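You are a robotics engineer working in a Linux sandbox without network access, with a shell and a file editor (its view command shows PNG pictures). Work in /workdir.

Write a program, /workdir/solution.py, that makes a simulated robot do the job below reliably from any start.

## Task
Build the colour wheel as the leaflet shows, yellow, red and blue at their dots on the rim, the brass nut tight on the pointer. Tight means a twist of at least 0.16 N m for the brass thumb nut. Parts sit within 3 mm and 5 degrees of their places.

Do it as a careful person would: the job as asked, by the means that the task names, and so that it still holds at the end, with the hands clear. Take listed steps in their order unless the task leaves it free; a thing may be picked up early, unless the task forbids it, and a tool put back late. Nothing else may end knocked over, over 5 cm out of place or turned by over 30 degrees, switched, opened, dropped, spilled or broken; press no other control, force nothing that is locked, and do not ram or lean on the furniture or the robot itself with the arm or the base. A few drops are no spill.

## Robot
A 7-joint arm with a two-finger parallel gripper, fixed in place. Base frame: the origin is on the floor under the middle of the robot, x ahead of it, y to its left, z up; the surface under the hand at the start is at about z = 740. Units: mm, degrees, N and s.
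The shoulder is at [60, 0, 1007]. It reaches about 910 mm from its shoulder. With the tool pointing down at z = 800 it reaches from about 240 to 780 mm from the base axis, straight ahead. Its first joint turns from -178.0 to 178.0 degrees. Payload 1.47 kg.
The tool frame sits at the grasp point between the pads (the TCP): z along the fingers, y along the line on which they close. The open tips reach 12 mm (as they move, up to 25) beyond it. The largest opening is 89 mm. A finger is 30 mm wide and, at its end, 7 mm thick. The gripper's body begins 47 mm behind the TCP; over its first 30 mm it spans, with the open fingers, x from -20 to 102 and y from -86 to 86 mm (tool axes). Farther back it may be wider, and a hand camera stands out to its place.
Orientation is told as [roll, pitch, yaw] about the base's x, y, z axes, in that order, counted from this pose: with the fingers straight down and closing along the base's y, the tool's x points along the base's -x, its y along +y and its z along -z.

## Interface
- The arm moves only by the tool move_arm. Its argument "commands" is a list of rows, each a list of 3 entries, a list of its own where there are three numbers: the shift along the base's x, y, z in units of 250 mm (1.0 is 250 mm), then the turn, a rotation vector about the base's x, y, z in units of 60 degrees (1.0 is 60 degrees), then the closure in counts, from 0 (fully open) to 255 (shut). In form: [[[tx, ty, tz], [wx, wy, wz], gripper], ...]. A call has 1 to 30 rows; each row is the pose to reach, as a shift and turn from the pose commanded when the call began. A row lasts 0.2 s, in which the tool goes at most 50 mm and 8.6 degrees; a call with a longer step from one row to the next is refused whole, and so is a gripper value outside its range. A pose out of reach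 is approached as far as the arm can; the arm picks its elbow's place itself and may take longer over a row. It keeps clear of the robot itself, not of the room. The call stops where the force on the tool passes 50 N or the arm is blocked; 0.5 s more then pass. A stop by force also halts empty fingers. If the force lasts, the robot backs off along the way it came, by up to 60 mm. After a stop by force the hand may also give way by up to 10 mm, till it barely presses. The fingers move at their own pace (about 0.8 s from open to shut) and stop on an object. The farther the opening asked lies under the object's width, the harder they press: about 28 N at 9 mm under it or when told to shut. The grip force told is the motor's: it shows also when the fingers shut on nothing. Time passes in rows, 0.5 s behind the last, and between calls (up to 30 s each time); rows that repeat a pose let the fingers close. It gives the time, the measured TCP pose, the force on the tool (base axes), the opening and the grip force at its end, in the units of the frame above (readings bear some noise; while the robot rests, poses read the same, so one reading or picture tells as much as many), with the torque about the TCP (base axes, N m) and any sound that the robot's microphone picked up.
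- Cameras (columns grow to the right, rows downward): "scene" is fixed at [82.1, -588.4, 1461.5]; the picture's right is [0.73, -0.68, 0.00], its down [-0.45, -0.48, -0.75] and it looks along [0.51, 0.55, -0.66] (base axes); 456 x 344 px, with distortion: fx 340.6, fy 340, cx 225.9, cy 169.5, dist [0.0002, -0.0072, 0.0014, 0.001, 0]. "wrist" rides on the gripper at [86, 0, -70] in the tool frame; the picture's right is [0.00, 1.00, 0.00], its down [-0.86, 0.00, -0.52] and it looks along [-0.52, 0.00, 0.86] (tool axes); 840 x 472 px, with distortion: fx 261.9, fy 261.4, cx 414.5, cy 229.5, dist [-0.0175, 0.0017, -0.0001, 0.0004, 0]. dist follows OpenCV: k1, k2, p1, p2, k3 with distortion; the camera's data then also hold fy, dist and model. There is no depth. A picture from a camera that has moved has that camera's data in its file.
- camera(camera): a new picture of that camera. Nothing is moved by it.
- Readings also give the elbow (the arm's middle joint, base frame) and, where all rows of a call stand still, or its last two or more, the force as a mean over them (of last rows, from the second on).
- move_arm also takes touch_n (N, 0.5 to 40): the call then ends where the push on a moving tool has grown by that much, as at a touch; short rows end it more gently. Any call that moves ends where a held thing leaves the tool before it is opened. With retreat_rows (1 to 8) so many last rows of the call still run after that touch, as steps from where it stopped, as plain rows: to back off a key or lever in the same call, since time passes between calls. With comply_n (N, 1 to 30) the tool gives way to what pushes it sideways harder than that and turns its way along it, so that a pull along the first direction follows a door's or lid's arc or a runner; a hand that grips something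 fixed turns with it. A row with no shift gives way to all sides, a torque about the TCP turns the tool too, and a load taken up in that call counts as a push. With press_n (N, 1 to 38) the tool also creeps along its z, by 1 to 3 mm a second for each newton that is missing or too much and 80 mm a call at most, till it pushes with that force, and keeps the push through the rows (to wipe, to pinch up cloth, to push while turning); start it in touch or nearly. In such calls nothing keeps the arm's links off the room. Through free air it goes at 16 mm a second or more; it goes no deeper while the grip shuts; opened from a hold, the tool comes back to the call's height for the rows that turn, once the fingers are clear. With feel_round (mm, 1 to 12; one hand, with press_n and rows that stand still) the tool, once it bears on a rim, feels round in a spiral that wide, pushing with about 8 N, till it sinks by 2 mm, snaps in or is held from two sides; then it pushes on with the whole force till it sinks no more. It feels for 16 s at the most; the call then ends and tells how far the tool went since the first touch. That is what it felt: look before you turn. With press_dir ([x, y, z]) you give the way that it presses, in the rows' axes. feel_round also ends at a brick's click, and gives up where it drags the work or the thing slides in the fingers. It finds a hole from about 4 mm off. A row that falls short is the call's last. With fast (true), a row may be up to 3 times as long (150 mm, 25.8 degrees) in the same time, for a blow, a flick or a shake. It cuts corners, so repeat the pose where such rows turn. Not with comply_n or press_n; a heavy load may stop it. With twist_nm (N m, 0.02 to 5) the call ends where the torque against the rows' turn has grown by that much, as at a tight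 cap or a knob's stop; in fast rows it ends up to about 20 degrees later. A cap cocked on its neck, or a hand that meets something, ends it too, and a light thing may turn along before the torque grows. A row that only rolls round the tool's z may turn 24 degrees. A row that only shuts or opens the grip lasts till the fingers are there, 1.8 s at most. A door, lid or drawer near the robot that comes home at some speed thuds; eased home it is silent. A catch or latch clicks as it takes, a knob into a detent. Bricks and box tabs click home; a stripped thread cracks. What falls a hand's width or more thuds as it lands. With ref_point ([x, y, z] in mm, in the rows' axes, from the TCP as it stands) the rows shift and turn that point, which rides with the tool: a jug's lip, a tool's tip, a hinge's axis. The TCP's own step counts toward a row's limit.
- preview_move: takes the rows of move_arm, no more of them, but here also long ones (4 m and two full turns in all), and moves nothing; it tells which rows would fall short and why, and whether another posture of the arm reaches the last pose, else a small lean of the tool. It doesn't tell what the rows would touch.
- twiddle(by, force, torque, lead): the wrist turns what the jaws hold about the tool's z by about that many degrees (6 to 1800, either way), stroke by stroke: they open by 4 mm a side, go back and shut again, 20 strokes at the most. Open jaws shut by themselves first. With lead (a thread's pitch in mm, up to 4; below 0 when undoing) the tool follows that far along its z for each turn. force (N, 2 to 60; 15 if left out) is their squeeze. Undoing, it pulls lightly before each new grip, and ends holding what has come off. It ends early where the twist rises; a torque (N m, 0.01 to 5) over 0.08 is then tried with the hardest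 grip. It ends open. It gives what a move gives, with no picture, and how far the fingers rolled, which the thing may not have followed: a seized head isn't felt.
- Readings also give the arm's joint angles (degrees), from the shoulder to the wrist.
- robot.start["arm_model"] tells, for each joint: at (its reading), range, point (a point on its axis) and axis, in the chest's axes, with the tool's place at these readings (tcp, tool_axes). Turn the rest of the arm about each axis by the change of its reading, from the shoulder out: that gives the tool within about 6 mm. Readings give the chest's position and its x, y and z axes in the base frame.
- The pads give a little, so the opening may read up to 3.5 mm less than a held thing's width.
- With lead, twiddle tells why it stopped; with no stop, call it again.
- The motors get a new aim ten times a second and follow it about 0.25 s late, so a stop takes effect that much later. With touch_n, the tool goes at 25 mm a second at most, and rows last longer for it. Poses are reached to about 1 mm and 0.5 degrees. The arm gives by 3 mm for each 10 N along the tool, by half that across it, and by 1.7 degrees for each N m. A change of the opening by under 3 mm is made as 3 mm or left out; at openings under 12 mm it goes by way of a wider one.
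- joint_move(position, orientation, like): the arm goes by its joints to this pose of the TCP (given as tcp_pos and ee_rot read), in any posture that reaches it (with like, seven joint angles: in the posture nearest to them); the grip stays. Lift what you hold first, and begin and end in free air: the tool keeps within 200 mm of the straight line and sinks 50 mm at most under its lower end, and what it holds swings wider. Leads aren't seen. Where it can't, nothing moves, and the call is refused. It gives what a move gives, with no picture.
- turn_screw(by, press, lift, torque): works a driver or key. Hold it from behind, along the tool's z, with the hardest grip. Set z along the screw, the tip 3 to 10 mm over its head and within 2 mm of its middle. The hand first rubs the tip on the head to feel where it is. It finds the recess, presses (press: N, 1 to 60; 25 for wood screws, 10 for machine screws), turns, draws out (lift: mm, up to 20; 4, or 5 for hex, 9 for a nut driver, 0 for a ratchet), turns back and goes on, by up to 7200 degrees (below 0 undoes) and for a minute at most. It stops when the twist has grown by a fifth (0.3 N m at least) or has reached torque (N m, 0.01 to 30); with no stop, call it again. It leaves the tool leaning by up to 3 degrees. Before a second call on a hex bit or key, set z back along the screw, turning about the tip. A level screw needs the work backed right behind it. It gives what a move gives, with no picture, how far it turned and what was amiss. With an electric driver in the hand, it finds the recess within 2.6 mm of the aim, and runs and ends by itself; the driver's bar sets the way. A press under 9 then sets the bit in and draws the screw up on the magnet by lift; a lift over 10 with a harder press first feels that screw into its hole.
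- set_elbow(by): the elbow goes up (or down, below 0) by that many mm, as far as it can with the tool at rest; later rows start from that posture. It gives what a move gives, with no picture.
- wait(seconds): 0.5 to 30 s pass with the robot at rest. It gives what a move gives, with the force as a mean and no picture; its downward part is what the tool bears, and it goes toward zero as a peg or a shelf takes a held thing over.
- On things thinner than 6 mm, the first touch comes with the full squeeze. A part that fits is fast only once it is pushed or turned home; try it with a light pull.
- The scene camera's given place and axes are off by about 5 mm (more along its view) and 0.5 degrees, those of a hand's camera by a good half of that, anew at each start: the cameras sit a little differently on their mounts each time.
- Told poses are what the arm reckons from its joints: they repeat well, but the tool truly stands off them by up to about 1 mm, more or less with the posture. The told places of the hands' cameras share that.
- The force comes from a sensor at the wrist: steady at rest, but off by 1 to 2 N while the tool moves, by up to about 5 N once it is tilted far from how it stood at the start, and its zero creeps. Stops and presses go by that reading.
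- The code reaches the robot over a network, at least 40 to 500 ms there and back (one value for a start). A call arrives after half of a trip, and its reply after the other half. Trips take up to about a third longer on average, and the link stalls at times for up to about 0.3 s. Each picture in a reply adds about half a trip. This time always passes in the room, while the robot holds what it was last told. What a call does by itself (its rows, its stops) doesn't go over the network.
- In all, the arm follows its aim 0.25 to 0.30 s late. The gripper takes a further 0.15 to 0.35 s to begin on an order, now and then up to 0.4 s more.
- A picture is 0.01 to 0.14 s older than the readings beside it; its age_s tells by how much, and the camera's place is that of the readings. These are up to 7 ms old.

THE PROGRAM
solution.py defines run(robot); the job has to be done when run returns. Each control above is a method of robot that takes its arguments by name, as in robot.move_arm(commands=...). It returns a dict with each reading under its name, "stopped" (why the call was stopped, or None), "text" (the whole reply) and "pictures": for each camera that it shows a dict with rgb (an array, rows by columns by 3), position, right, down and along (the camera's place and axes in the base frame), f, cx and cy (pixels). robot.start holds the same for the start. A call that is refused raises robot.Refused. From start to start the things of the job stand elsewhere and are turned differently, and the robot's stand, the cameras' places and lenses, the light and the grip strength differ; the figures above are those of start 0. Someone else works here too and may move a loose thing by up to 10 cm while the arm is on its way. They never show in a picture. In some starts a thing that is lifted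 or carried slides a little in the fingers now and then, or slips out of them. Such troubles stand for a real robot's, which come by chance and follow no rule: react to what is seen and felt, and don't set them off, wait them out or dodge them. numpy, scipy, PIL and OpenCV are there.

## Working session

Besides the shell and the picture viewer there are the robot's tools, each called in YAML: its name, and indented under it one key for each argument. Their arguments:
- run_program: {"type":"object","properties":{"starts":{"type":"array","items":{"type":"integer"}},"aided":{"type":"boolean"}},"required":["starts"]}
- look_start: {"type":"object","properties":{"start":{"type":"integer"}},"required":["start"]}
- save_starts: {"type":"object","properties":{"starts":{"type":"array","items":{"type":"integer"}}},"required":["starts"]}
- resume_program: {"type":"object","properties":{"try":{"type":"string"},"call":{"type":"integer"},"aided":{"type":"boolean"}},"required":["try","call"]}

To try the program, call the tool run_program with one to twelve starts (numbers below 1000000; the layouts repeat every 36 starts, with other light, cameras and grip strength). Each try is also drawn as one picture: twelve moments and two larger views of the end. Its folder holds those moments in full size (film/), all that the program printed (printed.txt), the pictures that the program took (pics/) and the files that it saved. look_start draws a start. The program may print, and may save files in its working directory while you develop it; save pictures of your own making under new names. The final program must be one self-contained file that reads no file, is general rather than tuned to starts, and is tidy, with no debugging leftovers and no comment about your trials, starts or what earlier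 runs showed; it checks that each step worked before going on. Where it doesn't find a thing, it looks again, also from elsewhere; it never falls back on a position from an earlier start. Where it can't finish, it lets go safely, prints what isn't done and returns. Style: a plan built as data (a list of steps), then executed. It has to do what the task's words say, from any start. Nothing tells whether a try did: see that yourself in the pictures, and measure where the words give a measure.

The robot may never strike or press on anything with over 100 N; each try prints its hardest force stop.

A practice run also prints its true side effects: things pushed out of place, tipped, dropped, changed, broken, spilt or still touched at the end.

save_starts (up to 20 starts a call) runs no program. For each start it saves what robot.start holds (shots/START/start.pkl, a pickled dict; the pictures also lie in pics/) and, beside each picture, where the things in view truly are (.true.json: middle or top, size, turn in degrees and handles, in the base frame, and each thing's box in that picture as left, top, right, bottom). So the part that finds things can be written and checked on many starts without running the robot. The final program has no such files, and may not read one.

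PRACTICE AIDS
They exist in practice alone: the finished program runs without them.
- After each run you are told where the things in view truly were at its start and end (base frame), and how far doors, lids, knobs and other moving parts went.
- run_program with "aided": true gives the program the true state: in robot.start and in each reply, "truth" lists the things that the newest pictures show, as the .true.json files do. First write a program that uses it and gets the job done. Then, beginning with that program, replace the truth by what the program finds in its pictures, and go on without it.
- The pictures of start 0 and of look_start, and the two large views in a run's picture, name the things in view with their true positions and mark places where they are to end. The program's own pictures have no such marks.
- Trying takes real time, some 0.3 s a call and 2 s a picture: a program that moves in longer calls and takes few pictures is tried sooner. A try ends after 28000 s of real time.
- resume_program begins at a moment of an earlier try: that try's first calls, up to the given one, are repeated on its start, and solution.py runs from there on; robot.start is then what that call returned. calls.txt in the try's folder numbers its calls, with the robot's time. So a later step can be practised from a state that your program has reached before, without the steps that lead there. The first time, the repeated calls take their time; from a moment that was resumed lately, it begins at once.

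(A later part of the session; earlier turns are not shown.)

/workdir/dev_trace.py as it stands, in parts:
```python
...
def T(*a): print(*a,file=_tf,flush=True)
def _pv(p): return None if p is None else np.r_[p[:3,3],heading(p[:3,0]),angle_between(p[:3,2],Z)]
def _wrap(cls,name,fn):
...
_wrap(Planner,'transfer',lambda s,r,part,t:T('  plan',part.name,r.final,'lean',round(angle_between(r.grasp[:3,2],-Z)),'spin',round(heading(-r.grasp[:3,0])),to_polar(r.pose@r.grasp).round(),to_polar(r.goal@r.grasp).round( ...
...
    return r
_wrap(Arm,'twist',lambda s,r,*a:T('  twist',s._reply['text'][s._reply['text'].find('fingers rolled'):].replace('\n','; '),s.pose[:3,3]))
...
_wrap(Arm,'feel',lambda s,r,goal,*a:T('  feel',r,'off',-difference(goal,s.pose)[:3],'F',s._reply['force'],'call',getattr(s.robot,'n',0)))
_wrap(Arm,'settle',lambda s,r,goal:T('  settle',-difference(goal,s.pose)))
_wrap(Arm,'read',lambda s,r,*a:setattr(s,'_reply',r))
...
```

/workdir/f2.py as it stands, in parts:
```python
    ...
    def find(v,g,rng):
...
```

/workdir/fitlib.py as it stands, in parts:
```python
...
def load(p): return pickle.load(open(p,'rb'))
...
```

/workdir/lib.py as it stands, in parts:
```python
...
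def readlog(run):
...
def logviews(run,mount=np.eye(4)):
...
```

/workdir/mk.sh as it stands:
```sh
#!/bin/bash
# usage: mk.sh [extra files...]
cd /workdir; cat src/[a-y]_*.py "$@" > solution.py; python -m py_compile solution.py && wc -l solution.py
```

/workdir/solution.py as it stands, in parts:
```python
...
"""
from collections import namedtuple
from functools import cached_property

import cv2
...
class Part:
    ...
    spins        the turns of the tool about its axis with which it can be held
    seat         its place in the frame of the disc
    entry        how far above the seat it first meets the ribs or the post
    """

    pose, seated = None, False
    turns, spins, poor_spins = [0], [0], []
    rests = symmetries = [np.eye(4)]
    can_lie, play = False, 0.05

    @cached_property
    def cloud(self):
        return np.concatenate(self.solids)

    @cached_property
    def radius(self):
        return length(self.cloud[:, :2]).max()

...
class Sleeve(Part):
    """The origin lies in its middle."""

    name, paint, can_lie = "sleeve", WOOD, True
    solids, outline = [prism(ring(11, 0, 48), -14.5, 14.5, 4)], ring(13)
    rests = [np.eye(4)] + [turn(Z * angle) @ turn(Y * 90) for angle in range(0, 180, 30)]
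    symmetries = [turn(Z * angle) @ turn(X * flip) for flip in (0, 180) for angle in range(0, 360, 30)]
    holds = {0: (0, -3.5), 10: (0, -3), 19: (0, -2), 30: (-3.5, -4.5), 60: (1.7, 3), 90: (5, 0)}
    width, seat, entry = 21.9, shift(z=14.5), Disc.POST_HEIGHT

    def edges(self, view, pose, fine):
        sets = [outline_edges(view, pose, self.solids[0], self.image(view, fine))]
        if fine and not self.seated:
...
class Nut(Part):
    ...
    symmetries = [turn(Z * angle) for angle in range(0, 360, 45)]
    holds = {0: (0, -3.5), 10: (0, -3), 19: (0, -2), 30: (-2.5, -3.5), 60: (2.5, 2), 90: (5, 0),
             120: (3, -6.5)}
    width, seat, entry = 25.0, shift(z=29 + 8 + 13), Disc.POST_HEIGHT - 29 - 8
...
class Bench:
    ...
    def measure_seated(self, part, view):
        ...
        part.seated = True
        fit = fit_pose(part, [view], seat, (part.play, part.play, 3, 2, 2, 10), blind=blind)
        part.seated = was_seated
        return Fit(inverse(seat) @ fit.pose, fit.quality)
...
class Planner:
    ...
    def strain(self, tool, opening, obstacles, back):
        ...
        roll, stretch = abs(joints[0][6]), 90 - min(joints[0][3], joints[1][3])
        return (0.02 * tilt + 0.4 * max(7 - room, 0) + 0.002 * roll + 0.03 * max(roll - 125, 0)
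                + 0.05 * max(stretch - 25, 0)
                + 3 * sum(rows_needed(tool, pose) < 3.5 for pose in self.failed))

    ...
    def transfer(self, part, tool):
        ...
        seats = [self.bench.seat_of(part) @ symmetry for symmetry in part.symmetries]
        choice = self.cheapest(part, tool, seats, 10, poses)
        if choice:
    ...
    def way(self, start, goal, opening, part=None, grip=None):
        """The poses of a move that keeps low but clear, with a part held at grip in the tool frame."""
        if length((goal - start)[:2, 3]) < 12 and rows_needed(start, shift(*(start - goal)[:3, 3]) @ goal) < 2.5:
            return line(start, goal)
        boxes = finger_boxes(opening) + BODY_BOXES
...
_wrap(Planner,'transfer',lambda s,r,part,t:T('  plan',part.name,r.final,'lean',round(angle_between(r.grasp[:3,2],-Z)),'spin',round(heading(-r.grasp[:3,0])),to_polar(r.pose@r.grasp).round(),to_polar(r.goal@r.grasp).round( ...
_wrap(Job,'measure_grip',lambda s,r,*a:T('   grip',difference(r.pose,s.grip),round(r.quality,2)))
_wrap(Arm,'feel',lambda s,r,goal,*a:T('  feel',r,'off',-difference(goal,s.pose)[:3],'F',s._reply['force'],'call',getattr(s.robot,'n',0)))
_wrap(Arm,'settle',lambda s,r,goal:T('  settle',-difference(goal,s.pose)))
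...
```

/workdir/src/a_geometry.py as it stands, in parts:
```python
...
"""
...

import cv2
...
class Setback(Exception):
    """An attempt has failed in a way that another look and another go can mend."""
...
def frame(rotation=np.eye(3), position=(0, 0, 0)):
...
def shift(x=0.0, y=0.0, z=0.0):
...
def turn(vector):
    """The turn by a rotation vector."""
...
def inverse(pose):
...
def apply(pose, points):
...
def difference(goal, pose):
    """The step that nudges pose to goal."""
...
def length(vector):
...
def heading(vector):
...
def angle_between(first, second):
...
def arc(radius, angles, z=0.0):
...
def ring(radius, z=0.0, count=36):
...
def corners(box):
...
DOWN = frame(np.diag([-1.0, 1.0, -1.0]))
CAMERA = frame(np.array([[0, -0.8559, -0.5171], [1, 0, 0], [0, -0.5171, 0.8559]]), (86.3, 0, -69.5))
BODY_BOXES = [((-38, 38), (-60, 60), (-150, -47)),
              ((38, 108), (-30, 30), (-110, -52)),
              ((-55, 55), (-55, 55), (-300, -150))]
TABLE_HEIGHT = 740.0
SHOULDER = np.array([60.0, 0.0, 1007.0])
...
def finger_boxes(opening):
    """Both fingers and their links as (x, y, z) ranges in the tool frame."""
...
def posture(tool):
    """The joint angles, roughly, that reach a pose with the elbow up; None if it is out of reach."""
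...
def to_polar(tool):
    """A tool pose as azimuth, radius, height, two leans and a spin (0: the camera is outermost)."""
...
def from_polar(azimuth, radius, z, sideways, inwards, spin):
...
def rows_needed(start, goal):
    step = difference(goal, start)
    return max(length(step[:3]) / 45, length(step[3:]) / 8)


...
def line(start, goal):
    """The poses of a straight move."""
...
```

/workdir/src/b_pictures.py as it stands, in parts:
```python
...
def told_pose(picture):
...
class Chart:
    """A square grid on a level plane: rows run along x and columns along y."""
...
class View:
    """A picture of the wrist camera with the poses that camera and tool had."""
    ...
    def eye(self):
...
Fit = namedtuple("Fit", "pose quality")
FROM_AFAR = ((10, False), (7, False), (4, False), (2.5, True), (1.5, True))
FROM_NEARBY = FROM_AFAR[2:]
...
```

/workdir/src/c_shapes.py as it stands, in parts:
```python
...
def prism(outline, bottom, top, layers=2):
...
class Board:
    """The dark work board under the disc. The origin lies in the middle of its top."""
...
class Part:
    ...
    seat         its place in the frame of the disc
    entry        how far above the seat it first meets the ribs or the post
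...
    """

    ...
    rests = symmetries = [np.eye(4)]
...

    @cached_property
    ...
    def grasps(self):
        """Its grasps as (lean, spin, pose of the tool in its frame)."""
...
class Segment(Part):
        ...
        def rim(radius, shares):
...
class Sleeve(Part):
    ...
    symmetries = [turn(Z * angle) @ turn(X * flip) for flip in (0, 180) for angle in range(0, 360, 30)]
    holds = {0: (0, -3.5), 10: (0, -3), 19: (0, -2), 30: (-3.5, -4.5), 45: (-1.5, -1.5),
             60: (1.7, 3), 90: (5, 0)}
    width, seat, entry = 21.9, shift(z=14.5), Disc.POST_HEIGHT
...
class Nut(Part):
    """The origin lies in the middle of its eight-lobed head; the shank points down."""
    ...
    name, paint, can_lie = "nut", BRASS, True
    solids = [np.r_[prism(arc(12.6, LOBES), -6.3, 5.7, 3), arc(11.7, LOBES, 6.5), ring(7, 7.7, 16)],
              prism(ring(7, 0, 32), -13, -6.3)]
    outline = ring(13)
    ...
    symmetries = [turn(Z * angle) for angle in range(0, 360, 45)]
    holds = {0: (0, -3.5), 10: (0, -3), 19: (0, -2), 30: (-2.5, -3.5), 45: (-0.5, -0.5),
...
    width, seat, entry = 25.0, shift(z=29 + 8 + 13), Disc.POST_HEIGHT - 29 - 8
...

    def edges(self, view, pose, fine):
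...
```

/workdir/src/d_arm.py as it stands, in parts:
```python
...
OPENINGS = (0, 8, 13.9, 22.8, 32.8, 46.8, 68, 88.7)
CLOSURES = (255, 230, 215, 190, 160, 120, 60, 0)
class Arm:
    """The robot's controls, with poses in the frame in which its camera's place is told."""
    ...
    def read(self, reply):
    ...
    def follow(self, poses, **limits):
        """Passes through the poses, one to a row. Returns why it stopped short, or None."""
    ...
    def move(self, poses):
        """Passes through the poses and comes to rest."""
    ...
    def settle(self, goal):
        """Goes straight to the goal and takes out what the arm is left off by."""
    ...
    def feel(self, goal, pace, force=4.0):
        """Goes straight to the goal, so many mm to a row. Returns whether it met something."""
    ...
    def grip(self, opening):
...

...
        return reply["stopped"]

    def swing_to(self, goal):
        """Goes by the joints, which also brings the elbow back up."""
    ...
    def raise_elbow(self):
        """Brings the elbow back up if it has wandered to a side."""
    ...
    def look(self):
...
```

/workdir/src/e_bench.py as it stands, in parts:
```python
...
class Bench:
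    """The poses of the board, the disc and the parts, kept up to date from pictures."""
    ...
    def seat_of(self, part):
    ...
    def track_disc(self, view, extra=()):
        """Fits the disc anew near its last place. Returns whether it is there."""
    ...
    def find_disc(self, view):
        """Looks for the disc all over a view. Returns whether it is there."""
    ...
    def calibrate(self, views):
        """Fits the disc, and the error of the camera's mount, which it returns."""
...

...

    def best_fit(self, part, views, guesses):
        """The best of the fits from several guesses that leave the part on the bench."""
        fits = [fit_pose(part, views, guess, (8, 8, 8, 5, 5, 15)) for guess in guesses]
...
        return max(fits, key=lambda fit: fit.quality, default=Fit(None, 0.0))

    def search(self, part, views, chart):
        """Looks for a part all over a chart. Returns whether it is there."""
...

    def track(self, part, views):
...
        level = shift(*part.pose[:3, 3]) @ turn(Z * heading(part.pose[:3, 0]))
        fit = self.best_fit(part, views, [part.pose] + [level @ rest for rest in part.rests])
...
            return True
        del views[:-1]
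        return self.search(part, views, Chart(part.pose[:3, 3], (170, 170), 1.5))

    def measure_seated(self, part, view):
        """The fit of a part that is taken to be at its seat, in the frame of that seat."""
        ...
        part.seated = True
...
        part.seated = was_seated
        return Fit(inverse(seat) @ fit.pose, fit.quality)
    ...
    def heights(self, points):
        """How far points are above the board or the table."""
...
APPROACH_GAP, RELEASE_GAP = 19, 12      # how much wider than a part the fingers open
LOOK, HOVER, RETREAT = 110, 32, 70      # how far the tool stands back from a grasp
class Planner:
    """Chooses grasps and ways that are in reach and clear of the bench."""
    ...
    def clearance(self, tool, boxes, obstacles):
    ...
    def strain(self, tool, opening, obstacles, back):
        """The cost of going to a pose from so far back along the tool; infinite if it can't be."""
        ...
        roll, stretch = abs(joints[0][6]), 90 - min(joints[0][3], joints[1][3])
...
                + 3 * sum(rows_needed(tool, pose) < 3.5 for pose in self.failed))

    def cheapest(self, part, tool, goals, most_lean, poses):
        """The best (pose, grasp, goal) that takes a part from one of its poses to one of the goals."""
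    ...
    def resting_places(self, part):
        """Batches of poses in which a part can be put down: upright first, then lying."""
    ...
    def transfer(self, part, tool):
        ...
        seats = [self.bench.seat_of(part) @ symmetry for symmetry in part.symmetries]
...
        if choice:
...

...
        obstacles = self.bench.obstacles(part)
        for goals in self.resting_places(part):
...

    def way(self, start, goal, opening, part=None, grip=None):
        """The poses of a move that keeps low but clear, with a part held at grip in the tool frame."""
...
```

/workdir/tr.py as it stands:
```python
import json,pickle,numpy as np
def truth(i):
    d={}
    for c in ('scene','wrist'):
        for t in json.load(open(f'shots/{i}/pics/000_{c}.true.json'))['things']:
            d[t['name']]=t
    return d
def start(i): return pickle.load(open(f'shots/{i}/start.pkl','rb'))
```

```bash
cd /workdir && python - <<'E'
import re
def sub(path,old,new):
    s=open(path).read();assert s.count(old)==1,(path,old,s.count(old));open(path,'w').write(s.replace(old,new))
c='src/c_shapes.py'
sub(c,'''    entry        how far above the seat it first meets the ribs or the post
''','''    entry        how far above the seat it first meets the ribs or the post
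    thread       how far above the seat it stays until it is screwed down
''')
sub(c,"    can_lie, play = False, 0.05\n","    can_lie, play, thread, most_lean = False, 0.05, 0.0, 10\n")
sub(c,"19: (0, -2), 30: (-3.5, -4.5), 60: (1.7, 3), 90: (5, 0)}","19: (0, -2), 30: (-3.5, -4.5), 45: (-1.5, -1.5),\n             60: (1.7, 3), 90: (5, 0)}")
sub(c,"30: (-2.5, -3.5), 60: (2.5, 2), 90: (5, 0),\n             120: (3, -6.5)}","30: (-2.5, -3.5), 45: (-0.5, -0.5),\n             60: (2.5, 2), 90: (5, 0), 120: (3, -6.5)}")
sub(c,"Disc.POST_HEIGHT - 29 - 8\n","Disc.POST_HEIGHT - 29 - 8\n    thread, most_lean = 7.5, 0\n")

d='src/d_arm.py'
sub(d,'''    def swing_to(self, goal):''','''    def twist(self, torque, pitch):
        """Screws on what is between the fingers. Returns why that ended, or None if it goes on."""
        reply = self.read(self.robot.twiddle(by=1800, force=15, torque=torque, lead=pitch))
        self.closure = round(np.interp(self.opening, OPENINGS, CLOSURES))
        return reply["stopped"]

    def swing_to(self, goal):''')

e='src/e_bench.py'
s=open(e).read()
a=s.index('    def best_fit(');b=s.index('    def search(')
s=s[:a]+'''    def bedded(self, part, views, fit):
        """The fit made anew with a round part flat on the ground, if it is nearly so."""
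        tilt = angle_between(fit.pose[:3, 2], Z)
        pitch = 90 * round(tilt / 90)
        level = turn(Z * heading(fit.pose[:3, 2 if pitch == 90 else 0])) @ turn(Y * pitch)
        gap = self.heights(fit.pose[None, :3, 3])[0] + apply(level, part.cloud)[:, 2].min()
        if not part.can_lie or abs(tilt - pitch) > 15 or abs(gap) > 6:
            return Fit(fit.pose, fit.quality - 0.1 * part.can_lie)
        return fit_pose(part, views, shift(*fit.pose[:3, 3] - Z * gap) @ level,
                        (5, 5, 0.01, 0.01, 0.01, 10), FROM_NEARBY)

    def best_fit(self, part, views, guesses):
        """The best of the fits from several guesses that leave the part on the bench."""
        fits = [fit_pose(part, views, guess, (8, 8, 8, 5, 5, 15)) for guess in guesses]
        fits = [self.bedded(part, views, fit) for fit in fits
                if -12 < self.heights(apply(fit.pose, part.cloud)).min() < 80]
        return max(fits, key=lambda fit: fit.quality, default=Fit(None, 0.0))

'''+s[b:]
a=s.index('    def track(self');b=s.index('    def measure_seated(')
s=s[:a]+'''    def track(self, part, views):
        """Fits a part anew near its last place. Older views are dropped if it has been moved."""
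        level = shift(*part.pose[:3, 3]) @ turn(Z * heading(part.pose[:3, 0]))
        fit = self.best_fit(part, views, [part.pose] + [level @ rest for rest in part.rests])
        if fit.quality > 0.55 and fit_pose(part, views[-1:], fit.pose, [0.3] * 6,
                                           FROM_NEARBY).quality > 0.55:
            part.pose = min((fit.pose @ symmetry for symmetry in part.symmetries),
                            key=lambda pose: rows_needed(pose, part.pose))
            return True
        del views[:-1]
        return self.search(part, views, Chart(part.pose[:3, 3], (170, 170), 1.5))

'''+s[b:]
s=s.replace('''        fit = fit_pose(part, [view], seat, (part.play, part.play, 3, 2, 2, 10), blind=blind)
''','''        lean = 0.1 if part.can_lie else 2
        fit = fit_pose(part, [view], seat @ shift(z=part.thread / 2),
                       (part.play, part.play, 3, lean, lean, 10), blind=blind)
''')
s=s.replace("choice = self.cheapest(part, tool, seats, 10, poses)","choice = self.cheapest(part, tool, seats, part.most_lean, poses)")
s=s.replace('''        return (0.02 * tilt + 0.4 * max(7 - room, 0) + 0.002 * roll + 0.03 * max(roll - 125, 0)
                + 0.05 * max(stretch - 25, 0)
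''','''        return (0.02 * tilt + 0.15 * max(tilt - 46, 0) + 0.4 * max(7 - room, 0)
                + 0.002 * roll + 0.03 * max(roll - 125, 0) + 0.05 * max(stretch - 25, 0)
''')
s=s.replace('''        if length((goal - start)[:2, 3]) < 12 and rows_needed(start, shift(*(start - goal)[:3, 3]) @ goal) < 2.5:
''','''        step = difference(goal, start)
        if length(step[:2]) < 12 and length(step[3:]) < 20:
''')
open(e,'w').write(s)
E
cat > src/f_job.py <<'E'


# ---------------------------------------------------------------- the job

TORQUE, PITCH = 0.24, 1.25      # N m with which the nut is tightened, and mm to a turn
# Where to try again, in mm from the aim, when a part lands on a rim.
PECKS = np.r_[np.zeros((2, 3)), ring(0.8, 0, 6), arc(1.7, range(30, 390, 45))]


def overhead(x, y):
    """The tool pose from which the camera looks nearly straight down on a place from high up."""
    tool = turn(-Y * 25) @ turn(Z * 180) @ DOWN
    return shift(*(np.array([x, y, TABLE_HEIGHT + 410]) - (tool @ CAMERA)[:3, 3])) @ tool


def facing(target, spin):
    """The most upright tool pose from which the camera sees a place clear of the fingers."""
    tools = [from_polar(heading(target - SHOULDER), 0, 0, 0, -lean, spin)
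             for lean in range(0, 60, 10)]
    tools = [shift(*(target - apply(tool, (40, 0, 190)))) @ tool for tool in tools]
    return next((tool for tool in tools if posture(tool)), tools[-1])


class Job:
    """The steps of the plan. Each one raises Setback unless it is seen to have worked."""

    def __init__(self, robot):
        self.arm, self.bench = Arm(robot), Bench()
        self.planner = Planner(self.bench)
        self.held = self.grip = None        # the part in the hand and its pose in the tool frame
        self.oriented = self.tight = self.inspected = False

    def travel(self, goal):
        self.arm.move(self.planner.way(self.arm.pose, goal, self.arm.opening, self.held, self.grip))

    def back_off(self, distance):
        self.arm.move(line(self.arm.pose, self.arm.pose @ shift(z=-distance)))

    def view_from(self, pose):
        self.travel(pose)
        self.arm.raise_elbow()
        return self.arm.look()

    # ---- looking

    def get_bearings(self):
        """Finds the disc, measures the camera's mount on it and then finds the parts."""
        arm, bench = self.arm, self.bench
        arm.mount, bench.disc_pose = np.eye(4), None
        arm.grip(0)
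        for x, y in ((520, 0), (520, 250), (520, -250), (430, 0)):
            arm.swing_to(overhead(x, y))
            arm.move([overhead(x, y)])
            views = [arm.look()]
            if bench.find_disc(views[0]):
                break
        else:
            raise Setback("the disc is not in sight")
        x, y, _ = centre = bench.disc_pose[:3, 3]
        bench.board_pose = bench.disc_pose @ Board.UNDER_DISC
        for pose in (overhead(x - 80, y + 260), overhead(x - 80, y - 260),
                     facing(centre, 100), facing(centre, -100)):
            self.travel(pose)
            views.append(arm.look())
        arm.mount = bench.calibrate(views)
        self.find_parts(views[:3])
        pointer = bench.parts["pointer"].pose
        if pointer is not None:
            bench.cradles = apply(pointer, corners(((-44, -36, 36, 44), (-14, 0, 14), (-8, 0))))
        self.oriented = True

    def find_parts(self, views):
        charts = [Chart(apply(self.bench.board_pose, (-90, 0, 6)), (320, 640), 2),
                  Chart(apply(self.bench.disc_pose, (0, 0, 12)), (170, 170), 1.5)]
        choices = [views] + [[view] for view in views]
        for part in self.bench.parts.values():
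            if not part.seated and not any(self.bench.search(part, some, chart)
                                           for some in choices for chart in charts):
                part.pose = None

    def is_seated(self, part, view):
        """Whether a view shows the part at its seat; if so, it counts as seated from now on."""
        offset, quality = self.bench.measure_seated(part, view)
        rise = (apply(offset, part.cloud) - part.cloud)[:, 2]
        angle = heading(offset[:3, 0])
        part.seated = (quality > 0.5 and -3.5 < rise.min() and rise.max() < 3.5 + part.thread
                       and length(offset[:2, 3]) < 2.5 and (part.can_lie or abs(angle) < 3.5))
        if part.seated:
            height = np.clip(offset[2, 3], 0, part.thread)
            part.pose = self.bench.seat_of(part) @ shift(z=height) @ turn(Z * angle)
        return part.seated

    def confirm_seated(self, part):
        view = self.arm.look()
        if not self.bench.track_disc(view, [(part, self.bench.seat_of(part))]):
            raise Setback("the disc is no longer where it was seen")
        if not self.is_seated(part, view):
            raise Setback(f"the {part.name} is not down on its seat")

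    def check_wheel(self, doubted=None):
        """Looks at the wheel from three sides to see which parts are in their places."""
        bench = self.bench
        hidden = bench.parts["sleeve"] if bench.parts["pointer"].seated else None
        unsure = [part for part in bench.parts.values()
                  if (part.seated or part is doubted) and part is not hidden]
        for spin in (0, 100, -100):
            if unsure:
                view = self.view_from(facing(bench.disc_pose[:3, 3], spin))
                if not bench.track_disc(view):
                    raise Setback("the disc is no longer where it was seen")
                unsure = [part for part in unsure if not self.is_seated(part, view)]
        return unsure

    def take_stock(self, variant, doubted):
        """Finds the disc and the parts again, from a different side with each variant."""
        self.arm.grip(0)
        x, y, _ = self.bench.board_pose[:3, 3] + arc(60 * (variant > 0), [130 * variant])[0]
        views = [self.view_from(overhead(x - 110, y + offset)) for offset in (260, -260, 0)]
        if not any(self.bench.find_disc(view) for view in views[::-1]):
            raise Setback("the disc is not in sight")
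        self.check_wheel(doubted)
        self.find_parts(views)

    # ---- handling

    def approach(self, part):
        """Brings the open fingers just short of a part, measuring it on the way."""
        arm, views = self.arm, []

        def track(view):
            views.append(view)
            if not self.bench.track(part, views):
                raise Setback(f"the {part.name} is no longer where it was seen")

        arm.grip(part.width + APPROACH_GAP)
        if part.can_lie:
            track(self.view_from(facing(part.pose[:3, 3], 0)))
        for distance in (LOOK, HOVER, HOVER, HOVER, HOVER):
            transfer = self.planner.transfer(part, arm.pose)
            part.pose, tool = transfer.pose, transfer.pose @ transfer.grasp
            self.travel(tool @ shift(z=-distance))
            if distance == LOOK:
                arm.raise_elbow()
            track(arm.look())
            step = difference(part.pose @ transfer.grasp, tool)
            if distance == HOVER and length(step[:3]) < 6 and length(step[3:]) < 8:
                return transfer._replace(pose=part.pose)
        raise Setback(f"the {part.name} does not keep its place")

    def reach_round(self, part, tool):
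        """Feels the last of the way to a pose that has a part between the fingers."""
        self.arm.move(line(self.arm.pose, tool @ shift(z=-22)))
        self.arm.feel(tool, 3)
        if length(difference(tool, self.arm.pose)[:3]) > 3:
            raise Setback(f"the fingers met something beside the {part.name}")

    def take(self, part, transfer):
        arm, tool = self.arm, transfer.pose @ transfer.grasp
        self.planner.failed.append(tool)
        self.reach_round(part, tool)
        arm.grip(0)
        if abs(arm.opening - part.width) > 2.5:
            raise Setback(f"the fingers missed the {part.name}")
        x, _, z = apply(inverse(arm.pose), tool[:3, 3])
        self.held, self.grip = part, shift(x, 0, z) @ inverse(transfer.grasp)
        self.planner.failed.pop()

    def check_hold(self):
        if abs(self.arm.opening - self.held.width) > 3:
            raise Setback(f"the {self.held.name} has slipped out of the fingers")

    def release(self):
        part, self.held = self.held, None
        part.pose = self.arm.pose @ self.grip
        self.arm.grip(part.width + RELEASE_GAP)
        self.back_off(RETREAT)

    def put_down(self, goal):
        """Sets the held part on the table or the board."""
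        tool = goal @ inverse(self.grip)
        self.travel(shift(z=20) @ tool)
        self.check_hold()
        self.arm.feel(shift(z=-3) @ tool, 1.5, 3)
        self.release()

    def sight(self, sure_of_depth):
        """Measures the held part and the disc in one picture.

        A round part shows too little to tell a slide along the fingers from one across them, so
        only the one that is not known is measured.
        """
        self.check_hold()
        part, view = self.held, self.arm.look()
        if not part.can_lie:
            spread = (3, 0.3, 0.3 if sure_of_depth else 3, 0.3, 6, 10)
        else:
            spread = (3, 0.3, 0.05, 0.1, 0.3, 4) if sure_of_depth else (0.05, 0.3, 3, 0.1, 0.3, 4)
        fit = fit_pose(part, [view], view.tool @ self.grip, spread, axes=view.tool[:3, :3])
        if fit.quality < (0.25 if part.can_lie else 0.45):
            raise Setback(f"the {part.name} has shifted in the fingers")
        self.grip = inverse(view.tool) @ fit.pose
        if not self.bench.track_disc(view, [(part, fit.pose)]):
            raise Setback("the disc is no longer where it was seen")

    def insert(self, part, goal):
        """Lowers the held part into its pocket or on to the post."""
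        arm, place = self.arm, inverse(self.bench.disc_pose) @ goal

        def tool_at(height, offset=(0, 0, 0)):
            return (self.bench.disc_pose @ shift(*offset) @ place @ shift(z=height)
                    @ inverse(self.grip))

        def height():
            return (inverse(self.bench.disc_pose @ place) @ arm.pose @ self.grip)[2, 3]

        for _ in range(3):
            self.travel(tool_at(part.entry + 12))
            self.sight(False)
            step = difference(tool_at(part.entry + 12), arm.pose)
            if length(step[:3]) < 4 and length(step[3:]) < 4:
                break
        if self.planner.strain(tool_at(0), part.width + RELEASE_GAP,
                               self.bench.obstacles(part), RETREAT) == np.inf:
            raise Setback(f"the {part.name} sits too much askew in the fingers")
        for number, offset in enumerate(PECKS):
            arm.settle(tool_at(part.entry + 3, offset))
            arm.feel(tool_at(max(part.entry - 9, -1.5), offset), 1, 3)
            self.check_hold()
            if height() < part.entry - 4:
                break
            if number == 0:
                self.grip = shift(z=height() - part.entry) @ self.grip
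                arm.move(line(arm.pose, shift(z=5) @ arm.pose))
                self.sight(True)
        else:
            raise Setback(f"the {part.name} does not go in")
        if height() > part.thread + 2:
            arm.feel(shift(z=part.thread - height() - 2) @ arm.pose, 2.5, 5)
        if height() > part.thread + 4:
            raise Setback(f"the {part.name} sticks on its way down")

    def let_go(self):
        """Frees the hand: what it holds is put down where there is room."""
        arm, part = self.arm, self.held
        arm.follow([arm.pose])
        if part and arm.opening > 5:
            arm.move(line(arm.pose, shift(z=part.entry + 15) @ arm.pose))
            self.put_down(self.planner.parking(part, self.grip))
        elif arm.pose[2, 3] < TABLE_HEIGHT + 150:
            self.held = None
            arm.grip(min(arm.opening + RELEASE_GAP, 45))
            self.back_off(RETREAT)
        self.held = None

    # ---- the steps

    def install(self, name):
        part = self.bench.parts[name]
        if part.pose is None:
            raise Setback(f"the {name} is not in sight")
        for _ in range(4):
            transfer = self.approach(part)
            self.take(part, transfer)
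            if transfer.final:
                break
            self.put_down(transfer.goal)
        else:
            raise Setback(f"the {name} does not come to lie well")
        self.insert(part, transfer.goal)
        self.release()
        self.confirm_seated(part)

    def tighten(self):
        """Screws the nut down until the twist at the wrist has reached TORQUE."""
        arm, nut = self.arm, self.bench.parts["nut"]

        def grasp():
            return min((nut.pose @ symmetry @ nut.grasps[0][2] for symmetry in nut.symmetries),
                       key=lambda tool: abs(to_polar(tool)[5]))

        arm.grip(nut.width + RELEASE_GAP)
        self.travel(grasp() @ shift(z=-HOVER))
        self.confirm_seated(nut)
        self.reach_round(nut, grasp())
        stop = next(filter(None, (arm.twist(TORQUE, PITCH) for _ in range(6))), "it turns freely")
        self.back_off(RETREAT)
        self.confirm_seated(nut)
        if "torque asked" not in stop or (nut.pose - self.bench.seat_of(nut))[2, 3] > 2.5:
            raise Setback(f"the nut is not tight: {stop}")
        self.tight = True

    def inspect(self):
        """Checks all the parts once more and leaves the hand well above the wheel."""
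        self.arm.grip(0)
        for part in self.check_wheel():
            raise Setback(f"the {part.name} is not in its place")
        self.inspected = True
E
cat > src/g_plan.py <<'E'


# ---------------------------------------------------------------- the plan

Step = namedtuple("Step", "title action done part", defaults=[None])

ATTEMPTS = 8
LEAFLET_ORDER = [f"{size} {colour}" for size in ("large", "pale")
                 for colour in ("blue", "red", "yellow", "green", "purple", "orange")]
LEAFLET_ORDER += ["sleeve", "pointer", "nut"]


def plan_for(job):
    parts = [job.bench.parts[name] for name in LEAFLET_ORDER]
    return [Step("find the disc and the parts", job.get_bearings, lambda: job.oriented),
            *(Step(f"set in the {part.name}", partial(job.install, part.name),
                   partial(getattr, part, "seated"), part) for part in parts),
            Step("tighten the nut", job.tighten, lambda: job.tight, parts[-1]),
            Step("check the finished wheel", job.inspect, lambda: job.inspected)]


def run(robot):
    job = Job(robot)
    plan, setbacks, upset = plan_for(job), Counter(), None
    while pending := [step for step in plan if not step.done()]:
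        step = upset or pending[0]
        if setbacks[step.title] == ATTEMPTS:
            with suppress(Setback, robot.Refused):
                job.let_go()
            print("Not done:", "; ".join(step.title for step in pending))
            return
        try:
            if upset and job.oriented:
                job.let_go()
                job.take_stock(setbacks[step.title] - 1, step.part)
            elif not upset:
                step.action()
            upset = None
        except (Setback, robot.Refused) as trouble:
            print(f"Trying to {step.title}: {trouble}")
            setbacks[step.title] += 1
            upset = step
    print("The colour wheel is built and the nut is tight.")
E
python - <<'E'
def sub(path,old,new):
    s=open(path).read();assert s.count(old)==1,(path,old,s.count(old));open(path,'w').write(s.replace(old,new))
sub('/workdir/src/a_geometry.py','from collections import namedtuple\nfrom functools import cached_property\n','from collections import Counter, namedtuple\nfrom contextlib import suppress\nfrom functools import cached_property, partial\n')
sub('/workdir/src/e_bench.py','    def way(self','''    def parking(self, part, grip):
        """Where to put down a part that is held at grip in the tool frame."""
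        obstacles = self.bench.obstacles(part)
        for goals in self.resting_places(part):
            costs = [self.strain(goal @ inverse(grip), part.width + RELEASE_GAP, obstacles, RETREAT)
                     for goal in goals]
            if min(costs) < np.inf:
                return goals[np.argmin(costs)]
        raise Setback(f"there is no room to put down the {part.name}")

    def way(self''')
s=open('/workdir/dev_trace.py').read()
s=s.replace("_wrap(Job,'measure_grip',lambda s,r,*a:T('   grip',difference(r.pose,s.grip),round(r.quality,2)))\n",'''_fp=fit_pose
def fit_pose(shape,views,guess,spread,stages=FROM_AFAR,axes=np.eye(3),blind=None):
    r=_fp(shape,views,guess,spread,stages,axes,blind)
    if not np.allclose(axes,np.eye(3)):
        t=inverse(views[0].tool);T('   grip',shape.name,difference(t@r.pose,t@guess),round(r.quality,2),'at',_pv(r.pose))
    return r
_wrap(Arm,'twist',lambda s,r,*a:T('  twist',s._reply['text'][s._reply['text'].find('fingers rolled'):].replace('\\n','; '),s.pose[:3,3]))
_wrap(Arm,'look',lambda s,r:T('   look',getattr(s.robot,'n',0)))
''')
open('/workdir/dev_trace.py','w').write(s)
E
cat > t11.py <<'E'
# nut model parameters against table views
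from lib import *
import pickle as pk
s=pk.load(open('runs/009_start4/state.pkl','rb'));mount=s['arm']['mount'];nut=Nut();sets=[]
for run_,h in(('010_start4',-162),('011_start4',-162),('012_start4',-162)):
    op=44;vs=[]
    for n,kw,r in readlog(run_)[1:]:
        if 'width' in r: op=r['width']
        if n=='camera':
            c=r['pictures']['wrist'];t=told_pose(c);vs.append(View(c,t@mount,t@inverse(CAMERA),op,s['arm']['white']))
    sets.append(vs)
L=Nut.LOBES;g=inverse(nut.grasps[0][2])
for r,zb,zt,rc,zc in((12.6,-6.3,5.7,11.7,6.5),(12.6,-6,6.5,11.7,7.2),(12.6,-5,7,11.7,7.5),(13,-6,6,12,7),(13,-5,6.5,12,7.5),(12.8,-5,7,12,7.7),(12.8,-5.5,6.5,12,7.2),(12.6,-5.5,7.3,12,7.7)):
    nut.solids=[np.r_[prism(arc(r,L),zb,zt,3),arc(rc,L,zc),ring(7,7.9,16)],prism(ring(7,0,32),-13,zb)]
    out=[]
    for vs in sets:
        f=fit_pose(nut,vs[:2],shift(548.6,-132.8,761.9)@turn(Z*-162),(5,5,.01,.01,.01,10))
        v=vs[2];h=fit_pose(nut,[v],v.tool@g,(.05,.3,3,.1,.3,4),axes=v.tool[:3,:3])
        out+=[f.pose[0,3],f.pose[1,3],f.quality,difference(inverse(v.tool)@h.pose,g)[2],h.quality]
    print((r,zb,zt,rc,zc),np.array(out))
E
python t11.py
```

```text
(12.6, -6.3, 5.7, 11.7, 6.5) [ 548.28 -132.97    0.82    0.19    0.71  548.25 -133.17    0.84    0.04    0.45  548.14 -132.92    0.85    0.14    0.64]
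(12.6, -6, 6.5, 11.7, 7.2) [ 548.65 -132.8     0.81    0.9     0.57  548.52 -132.79    0.83    0.79    0.44  548.47 -132.74    0.83    0.8     0.53]
(12.6, -5, 7, 11.7, 7.5) [ 549.   -132.65    0.83    1.38    0.6   548.73 -132.41    0.87    1.24    0.5   548.87 -132.59    0.84    1.23    0.61]
(13, -6, 6, 12, 7) [ 548.44 -132.84    0.69    1.01    0.55  548.39 -133.07    0.68    0.69    0.29  548.25 -132.81    0.69    0.95    0.53]
(13, -5, 6.5, 12, 7.5) [ 548.84 -132.71    0.71    1.43    0.53  548.65 -132.6     0.73    1.21    0.43  548.69 -132.7     0.71    1.35    0.49]
(12.8, -5, 7, 12, 7.7) [ 548.97 -132.64    0.75    1.64    0.45  548.78 -132.41    0.77    1.37    0.46  548.78 -132.64    0.76    1.55    0.44]
(12.8, -5.5, 6.5, 12, 7.2) [ 548.78 -132.72    0.79    1.14    0.49  548.57 -132.73    0.8     1.01    0.44  548.61 -132.7     0.82    1.02    0.46]
(12.6, -5.5, 7.3, 12, 7.7) [ 548.94 -132.62    0.75    1.73    0.45  548.78 -132.29    0.79    1.37    0.45  548.83 -132.58    0.76    1.64    0.43]
```

```bash
cd /workdir && sed -i 's/prism(arc(12.6, LOBES), -6.3, 5.7, 3), arc(11.7, LOBES, 6.5), ring(7, 7.7, 16)/prism(arc(12.6, LOBES), -6, 6.3, 3), arc(11.7, LOBES, 7.1), ring(7, 7.9, 16)/; s/prism(ring(7, 0, 32), -13, -6.3)/prism(ring(7, 0, 32), -13, -6)/' src/c_shapes.py && python t9.py 2>&1 | grep -A1 -E "sleeve|nut|SETB|Error" | cut -c1-160; python -c "
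from tr import *
for i in (3,30):
  for k in ('pointer sleeve','brass thumb nut','colour wheel disc'): print(i,k,{a:b for a,b in truth(i)[k].items() if a not in('name','box')})"
```

```text
   fit sleeve 3 [276.1   68.64 754.6    3.57   0.  ] 0.86
   fit pointer 3 [ 608.31 -183.05  761.08   -0.02    0.21] 0.89
   fit nut 3 [ 407.12 -200.7   751.74   35.91   90.  ] 0.83
6.394427537918091
--
  plan sleeve True lean 0 spin 0 [ 18. 227. 776.  -0.   0. -44.] [ -1. 516. 808.   0.  -0. -29.]
      0.08 0.03 20 870.0 0.78
--
  plan nut False lean 60 spin 0 [ -32.  393.  771.   26.  -16. -122.] [ -49.  475.  768.  -59.   11. -101.]
      0.52 0.02 27 839.0 0.89
--
   fit sleeve 3 [422.86 215.48 750.62 179.65  90.  ] 0.76
   fit pointer 3 [ 607.44 -181.84  760.95    0.01    0.56] 0.85
   fit nut 3 [ 358.47 -281.54  752.62   31.74    0.  ] 0.77
5.6877992153167725
--
  plan sleeve False lean 60 spin 0 [ 32. 408. 771. -15. -26. 151.] [ 27. 513. 779. -60.  -3. -87.]
      0.24 0.04 54 841.0 0.96
--
  plan nut True lean 0 spin 0 [-43. 410. 774.  -0.   0. -60.] [ -1. 515. 843.  -0.  -0. -44.]
      0.04 0.06 22 871.0 0.83
3 pointer sleeve {'centre': [275.0, 69.0, 754.0], 'size': [22.0, 22.0, 29.0], 'yaw': -152.0, 'tilt': 0, 'foot_top_z': [740.0, 769.0]}
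3 brass thumb nut {'centre': [408.0, -200.0, 752.0], 'size': [26.0, 26.0, 21.0], 'yaw': 116.0, 'tilt': 90, 'foot_top_z': [735.0, 769.0]}
3 colour wheel disc {'centre': [575.0, -10.0, 786.0], 'size': [270.0, 270.0, 75.0], 'yaw': -90.0, 'tilt': 0, 'foot_top_z': [749.0, 824.0]}
30 pointer sleeve {'centre': [422.0, 215.0, 750.0], 'size': [22.0, 22.0, 29.0], 'yaw': -90.0, 'tilt': 90, 'foot_top_z': [736.0, 765.0]}
30 brass thumb nut {'centre': [358.0, -284.0, 750.0], 'size': [26.0, 26.0, 21.0], 'yaw': 109.0, 'tilt': 0, 'foot_top_z': [740.0, 761.0]}
30 colour wheel disc {'centre': [575.0, -10.0, 786.0], 'size': [270.0, 270.0, 75.0], 'yaw': -90.0, 'tilt': 0, 'foot_top_z': [749.0, 824.0]}
```

```bash
cd /workdir && cat > t12.py <<'E'
from lib import *
from tr import *
for run,i,n in(('008_start3',3,'nut'),('008_start30',30,'sleeve')):
    vs=logviews(run);job=Job(type('R',(),{'start':start(i)}));b=job.bench
    b.find_disc(vs[0]);b.calibrate(vs);job.find_parts(vs[:3]);p=b.parts[n];ob=b.obstacles(p)
    for lean,spin,g in p.grasps:
        for s in p.symmetries:
            t=p.pose@s@g
            if abs(t[2,1])<.1 and t[2,2]<-.4:
                boxes=finger_boxes(p.width+APPROACH_GAP)+BODY_BOXES
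                print(n,lean,to_polar(t).round(),round(job.planner.strain(t,p.width+APPROACH_GAP,ob,LOOK),2),'post',posture(t) is not None,posture(t@shift(z=-LOOK)) is not None,'room',job.planner.clearance(t,boxes,ob).round(1),'h',b.heights(apply(t,np.concatenate([corners(x) for x in boxes]))).min().round(1))
E
python t12.py
```

```text
nut 30 [-32. 391. 767.  51. -31.  59.] inf post False False room 1.7 h 1.2
nut 30 [ -32.  391.  767.   51.  -31. -121.] inf post True True room 1.7 h -40.9
nut 45 [-32. 392. 770.  38. -23.  59.] 4.09 post True True room 1.7 h 1.5
nut 45 [ -32.  392.  770.   38.  -23. -121.] inf post True True room 1.7 h -9.8
nut 60 [-32. 393. 771.  26. -16.  58.] 3.18 post True True room 1.7 h 1.6
nut 60 [ -32.  393.  771.   26.  -16. -122.] 2.81 post True True room 1.7 h 1.6
nut 90 [-30. 401. 772.   0.  -0.  57.] 2.22 post True True room 1.7 h 6.6
nut 90 [ -30.  401.  772.    0.   -0. -123.] 2.36 post True True room 1.7 h 6.6
nut 120 [-28. 412. 770. -24.  17.  54.] inf post True True room 0.0 h 1.1
nut 120 [ -28.  412.  770.  -24.   17. -126.] inf post True True room 0.0 h 1.1
sleeve 30 [ 30. 437. 767.  28.  53. 153.] inf post False False room 0.0 h 1.5
sleeve 30 [ 32. 407. 767. -30. -52. -30.] inf post False False room 10.4 h 1.5
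sleeve 30 [ 30. 437. 767.  28.  53. -27.] inf post True False room 0.0 h -49.5
sleeve 30 [ 32. 407. 767. -30. -52. 150.] inf post False False room 0.0 h -40.5
sleeve 45 [ 30. 436. 770.  21.  40. 153.] inf post False False room 0.0 h 1.9
sleeve 45 [ 32. 408. 770. -22. -39. -29.] inf post False True room 10.8 h 1.9
sleeve 45 [ 30. 436. 770.  21.  40. -27.] inf post True True room 0.0 h -18.4
sleeve 45 [ 32. 408. 770. -22. -39. 151.] inf post False True room 0.0 h -9.4
sleeve 60 [ 30. 436. 771.  14.  27. 153.] inf post False False room 0.0 h -7.2
sleeve 60 [ 32. 408. 771. -15. -26. -29.] 1.42 post True True room 8.4 h 1.8
sleeve 60 [ 30. 436. 771.  14.  27. -27.] inf post True True room 0.0 h -7.2
sleeve 60 [ 32. 408. 771. -15. -26. 151.] 0.67 post True True room 8.4 h 1.8
sleeve 90 [ 31. 422. 771.   0.   0. 152.] inf post True True room 0.0 h -3.0
sleeve 90 [ 31. 422. 771.   0.   0. -28.] inf post True True room 0.0 h -3.0
sleeve 90 [ 31. 422. 771.   0.   0. -28.] inf post True True room 0.0 h -3.0
sleeve 90 [ 31. 422. 771.   0.   0. 152.] inf post True True room 0.0 h -3.0
```

```bash
cd /workdir && python - <<'E'
p='src/c_shapes.py';s=open(p).read()
s=s.replace("30: (-3.5, -4.5), 45: (-1.5, -1.5),\n             60: (1.7, 3), 90: (5, 0)}","30: (-3.5, -4.5), 60: (1.7, 3), 90: (5, 0)}")
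s=s.replace("30: (-2.5, -3.5), 45: (-0.5, -0.5),\n             60: (2.5, 2), 90: (5, 0), 120: (3, -6.5)}","30: (-2.5, -3.5), 60: (2.5, 2), 90: (5, 0),\n             120: (3, -6.5)}")
open(p,'w').write(s)
p='src/e_bench.py';s=open(p).read()
s=s.replace('''        return (0.02 * tilt + 0.15 * max(tilt - 46, 0) + 0.4 * max(7 - room, 0)
                + 0.002 * roll + 0.03 * max(roll - 125, 0) + 0.05 * max(stretch - 25, 0)
''','''        return (0.02 * tilt + 0.4 * max(7 - room, 0) + 0.002 * roll + 0.03 * max(roll - 125, 0)
                + 0.05 * max(stretch - 25, 0)
''')
open(p,'w').write(s)
E
./mk.sh dev_trace.py dev_tail.py
```

```text
1481 solution.py
```

run_program:
  starts: [3,30]
  aided: true

```text
start 3: the program ran to its end; ended at 1198 s after 527 calls; force stops 0; side effects: none; picture: runs/013_start3/film.png
truly, at the start (base frame, mm): large yellow segment middle [701.0, 413.0, 762.0], turned 129.0 degrees; pale yellow segment middle [551.0, -255.0, 762.0], turned 0.0 degrees; large orange segment middle [396.0, -374.0, 759.0], turned -84.0 degrees; pale orange segment middle [736.0, 261.0, 762.0], turned 118.0 degrees; large red segment middle [558.0, 355.0, 762.0], turned 0.0 degrees; pale red segment middle [725.0, -332.0, 762.0], turned -87.0 degrees; large purple segment middle [674.0, -264.0, 762.0], turned 90.0 degrees; pale purple segment middle [358.0, 334.0, 753.0], turned -14.0 degrees; large blue segment middle [448.0, -261.0, 762.0], turned -97.0 degrees; pale blue segment middle [372.0, 80.0, 753.0], turned 13.0 degrees; large green segment middle [272.0, 201.0, 753.0], turned 70.0 degrees; pale green segment middle [324.0, -29.0, 753.0], turned -82.0 degrees; pointer sleeve middle [275.0, 69.0, 754.0], turned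 -152.0 degrees; wheel pointer middle [607.0, -183.0, 761.0], turned 0.0 degrees; brass thumb nut middle [408.0, -200.0, 752.0], turned 116.0 degrees; colour wheel disc middle [575.0, -10.0, 786.0], turned -90.0 degrees
truly, at the end (base frame, mm): large yellow segment middle [668.0, -10.0, 778.0], turned 0.0 degrees; pale yellow segment middle [623.0, -10.0, 778.0], turned 0.0 degrees; large orange segment middle [622.0, -91.0, 778.0], turned -60.0 degrees; pale orange segment middle [736.0, 261.0, 762.0], turned 118.0 degrees; large red segment middle [529.0, -91.0, 778.0], turned -120.0 degrees; pale red segment middle [551.0, -51.0, 778.0], turned -120.0 degrees; large purple segment middle [482.0, -9.0, 778.0], turned -180.0 degrees; pale purple segment middle [447.0, 249.0, 762.0], turned -81.0 degrees; large blue segment middle [529.0, 71.0, 778.0], turned 120.0 degrees; pale blue segment middle [551.0, 31.0, 778.0], turned 119.0 degrees; large green segment middle [623.0, 71.0, 778.0], turned 60.0 degrees; pale green segment middle [600.0, 31.0, 778.0], turned 60.0 degrees; pointer sleeve middle [275.0, 69.0, 754.0], turned -152.0 degrees; wheel pointer middle [607.0, -183.0, 761.0], turned 0.0 degrees; brass thumb nut middle [408.0, -200.0, 752.0], turned 116.0 degrees; colour wheel disc middle [575.0, -10.0, 786.0], turned -90.0 degrees
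Trying to set in the large yellow: a move ended early: the pose is out of reach
Trying to set in the pale purple: the pale purple has shifted in the fingers
Trying to set in the pale purple: the pale purple has shifted in the fingers
Trying to set in the pale purple: the pale purple has shifted in the fingers
Trying to set in the pale purple: the pale purple has shifted in the fingers
Trying to set in the pale purple: the pale purple has shifted in the fingers
Trying to set in the pale purple: the pale purple has shifted in the fingers
Trying to set in the pale purple: the pale purple has shifted in the fingers
Trying to set in the pale purple: a move ended early: stopped in row 19: the held thing left the tool; the commanded pose is now the measured one
Not done: set in the pale purple; set in the pale orange; set in the sleeve; set in the pointer; set in the nut; tighten the nut; check the finished wheel

start 30: the program ran to its end; ended at 1405 s after 562 calls; force stops 0; side effects: none; picture: runs/013_start30/film.png
truly, at the start (base frame, mm): large yellow segment middle [663.0, 385.0, 762.0], turned -109.0 degrees; pale yellow segment middle [551.0, -255.0, 762.0], turned 0.0 degrees; large orange segment middle [446.0, -408.0, 762.0], turned 47.0 degrees; pale orange segment middle [706.0, 211.0, 762.0], turned 76.0 degrees; large red segment middle [558.0, 355.0, 762.0], turned 0.0 degrees; pale red segment middle [724.0, -330.0, 762.0], turned -155.0 degrees; large purple segment middle [679.0, -458.0, 761.0], turned 145.0 degrees; pale purple segment middle [531.0, 254.0, 762.0], turned -99.0 degrees; large blue segment middle [558.0, -375.0, 762.0], turned 0.0 degrees; pale blue segment middle [282.0, 258.0, 753.0], turned -141.0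 degrees; large green segment middle [427.0, 427.0, 761.0], turned -101.0 degrees; pale green segment middle [442.0, -223.0, 762.0], turned 39.0 degrees; pointer sleeve middle [422.0, 215.0, 750.0], turned -90.0 degrees; wheel pointer middle [607.0, -183.0, 761.0], turned 0.0 degrees; brass thumb nut middle [358.0, -284.0, 750.0], turned 109.0 degrees; colour wheel disc middle [575.0, -10.0, 786.0], turned -90.0 degrees
truly, at the end (base frame, mm): large yellow segment middle [668.0, -10.0, 778.0], turned -1.0 degrees; pale yellow segment middle [623.0, -9.0, 778.0], turned 0.0 degrees; large orange segment middle [621.0, -91.0, 778.0], turned -60.0 degrees; pale orange segment middle [599.0, -51.0, 778.0], turned -60.0 degrees; large red segment middle [528.0, -91.0, 778.0], turned -120.0 degrees; pale red segment middle [551.0, -51.0, 778.0], turned -120.0 degrees; large purple segment middle [481.0, -10.0, 778.0], turned -180.0 degrees; pale purple segment middle [526.0, -10.0, 778.0], turned -179.0 degrees; large blue segment middle [528.0, 71.0, 778.0], turned 120.0 degrees; pale blue segment middle [551.0, 31.0, 778.0], turned 120.0 degrees; large green segment middle [622.0, 71.0, 778.0], turned 60.0 degrees; pale green segment middle [598.0, 31.0, 778.0], turned 60.0 degrees; pointer sleeve middle [574.0, -10.0, 786.0], turned -68.0 degrees; wheel pointer middle [574.0, -10.0, 805.0], turned 90.0 degrees; brass thumb nut middle [575.0, -10.0, 819.0], turned 135.0 degrees; colour wheel disc middle [575.0, -10.0, 786.0], turned -90.0 degrees
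Trying to set in the large purple: a move ended early: the pose is out of reach
Trying to set in the large purple: a move ended early: the pose is out of reach
Trying to set in the large purple: a move ended early: the pose is out of reach
Trying to set in the large purple: a move ended early: the pose is out of reach
Trying to set in the large purple: a move ended early: the pose is out of reach
Trying to set in the pale blue: a move ended early: stopped in row 14: the held thing left the tool; the commanded pose is now the measured one
Trying to set in the pale red: a move ended early: the pose is out of reach
Trying to set in the pale purple: the pale purple has shifted in the fingers
Trying to set in the pale purple: the pale purple has shifted in the fingers
Trying to set in the pale purple: the pale purple has shifted in the fingers
The colour wheel is built and the nut is tight.
```

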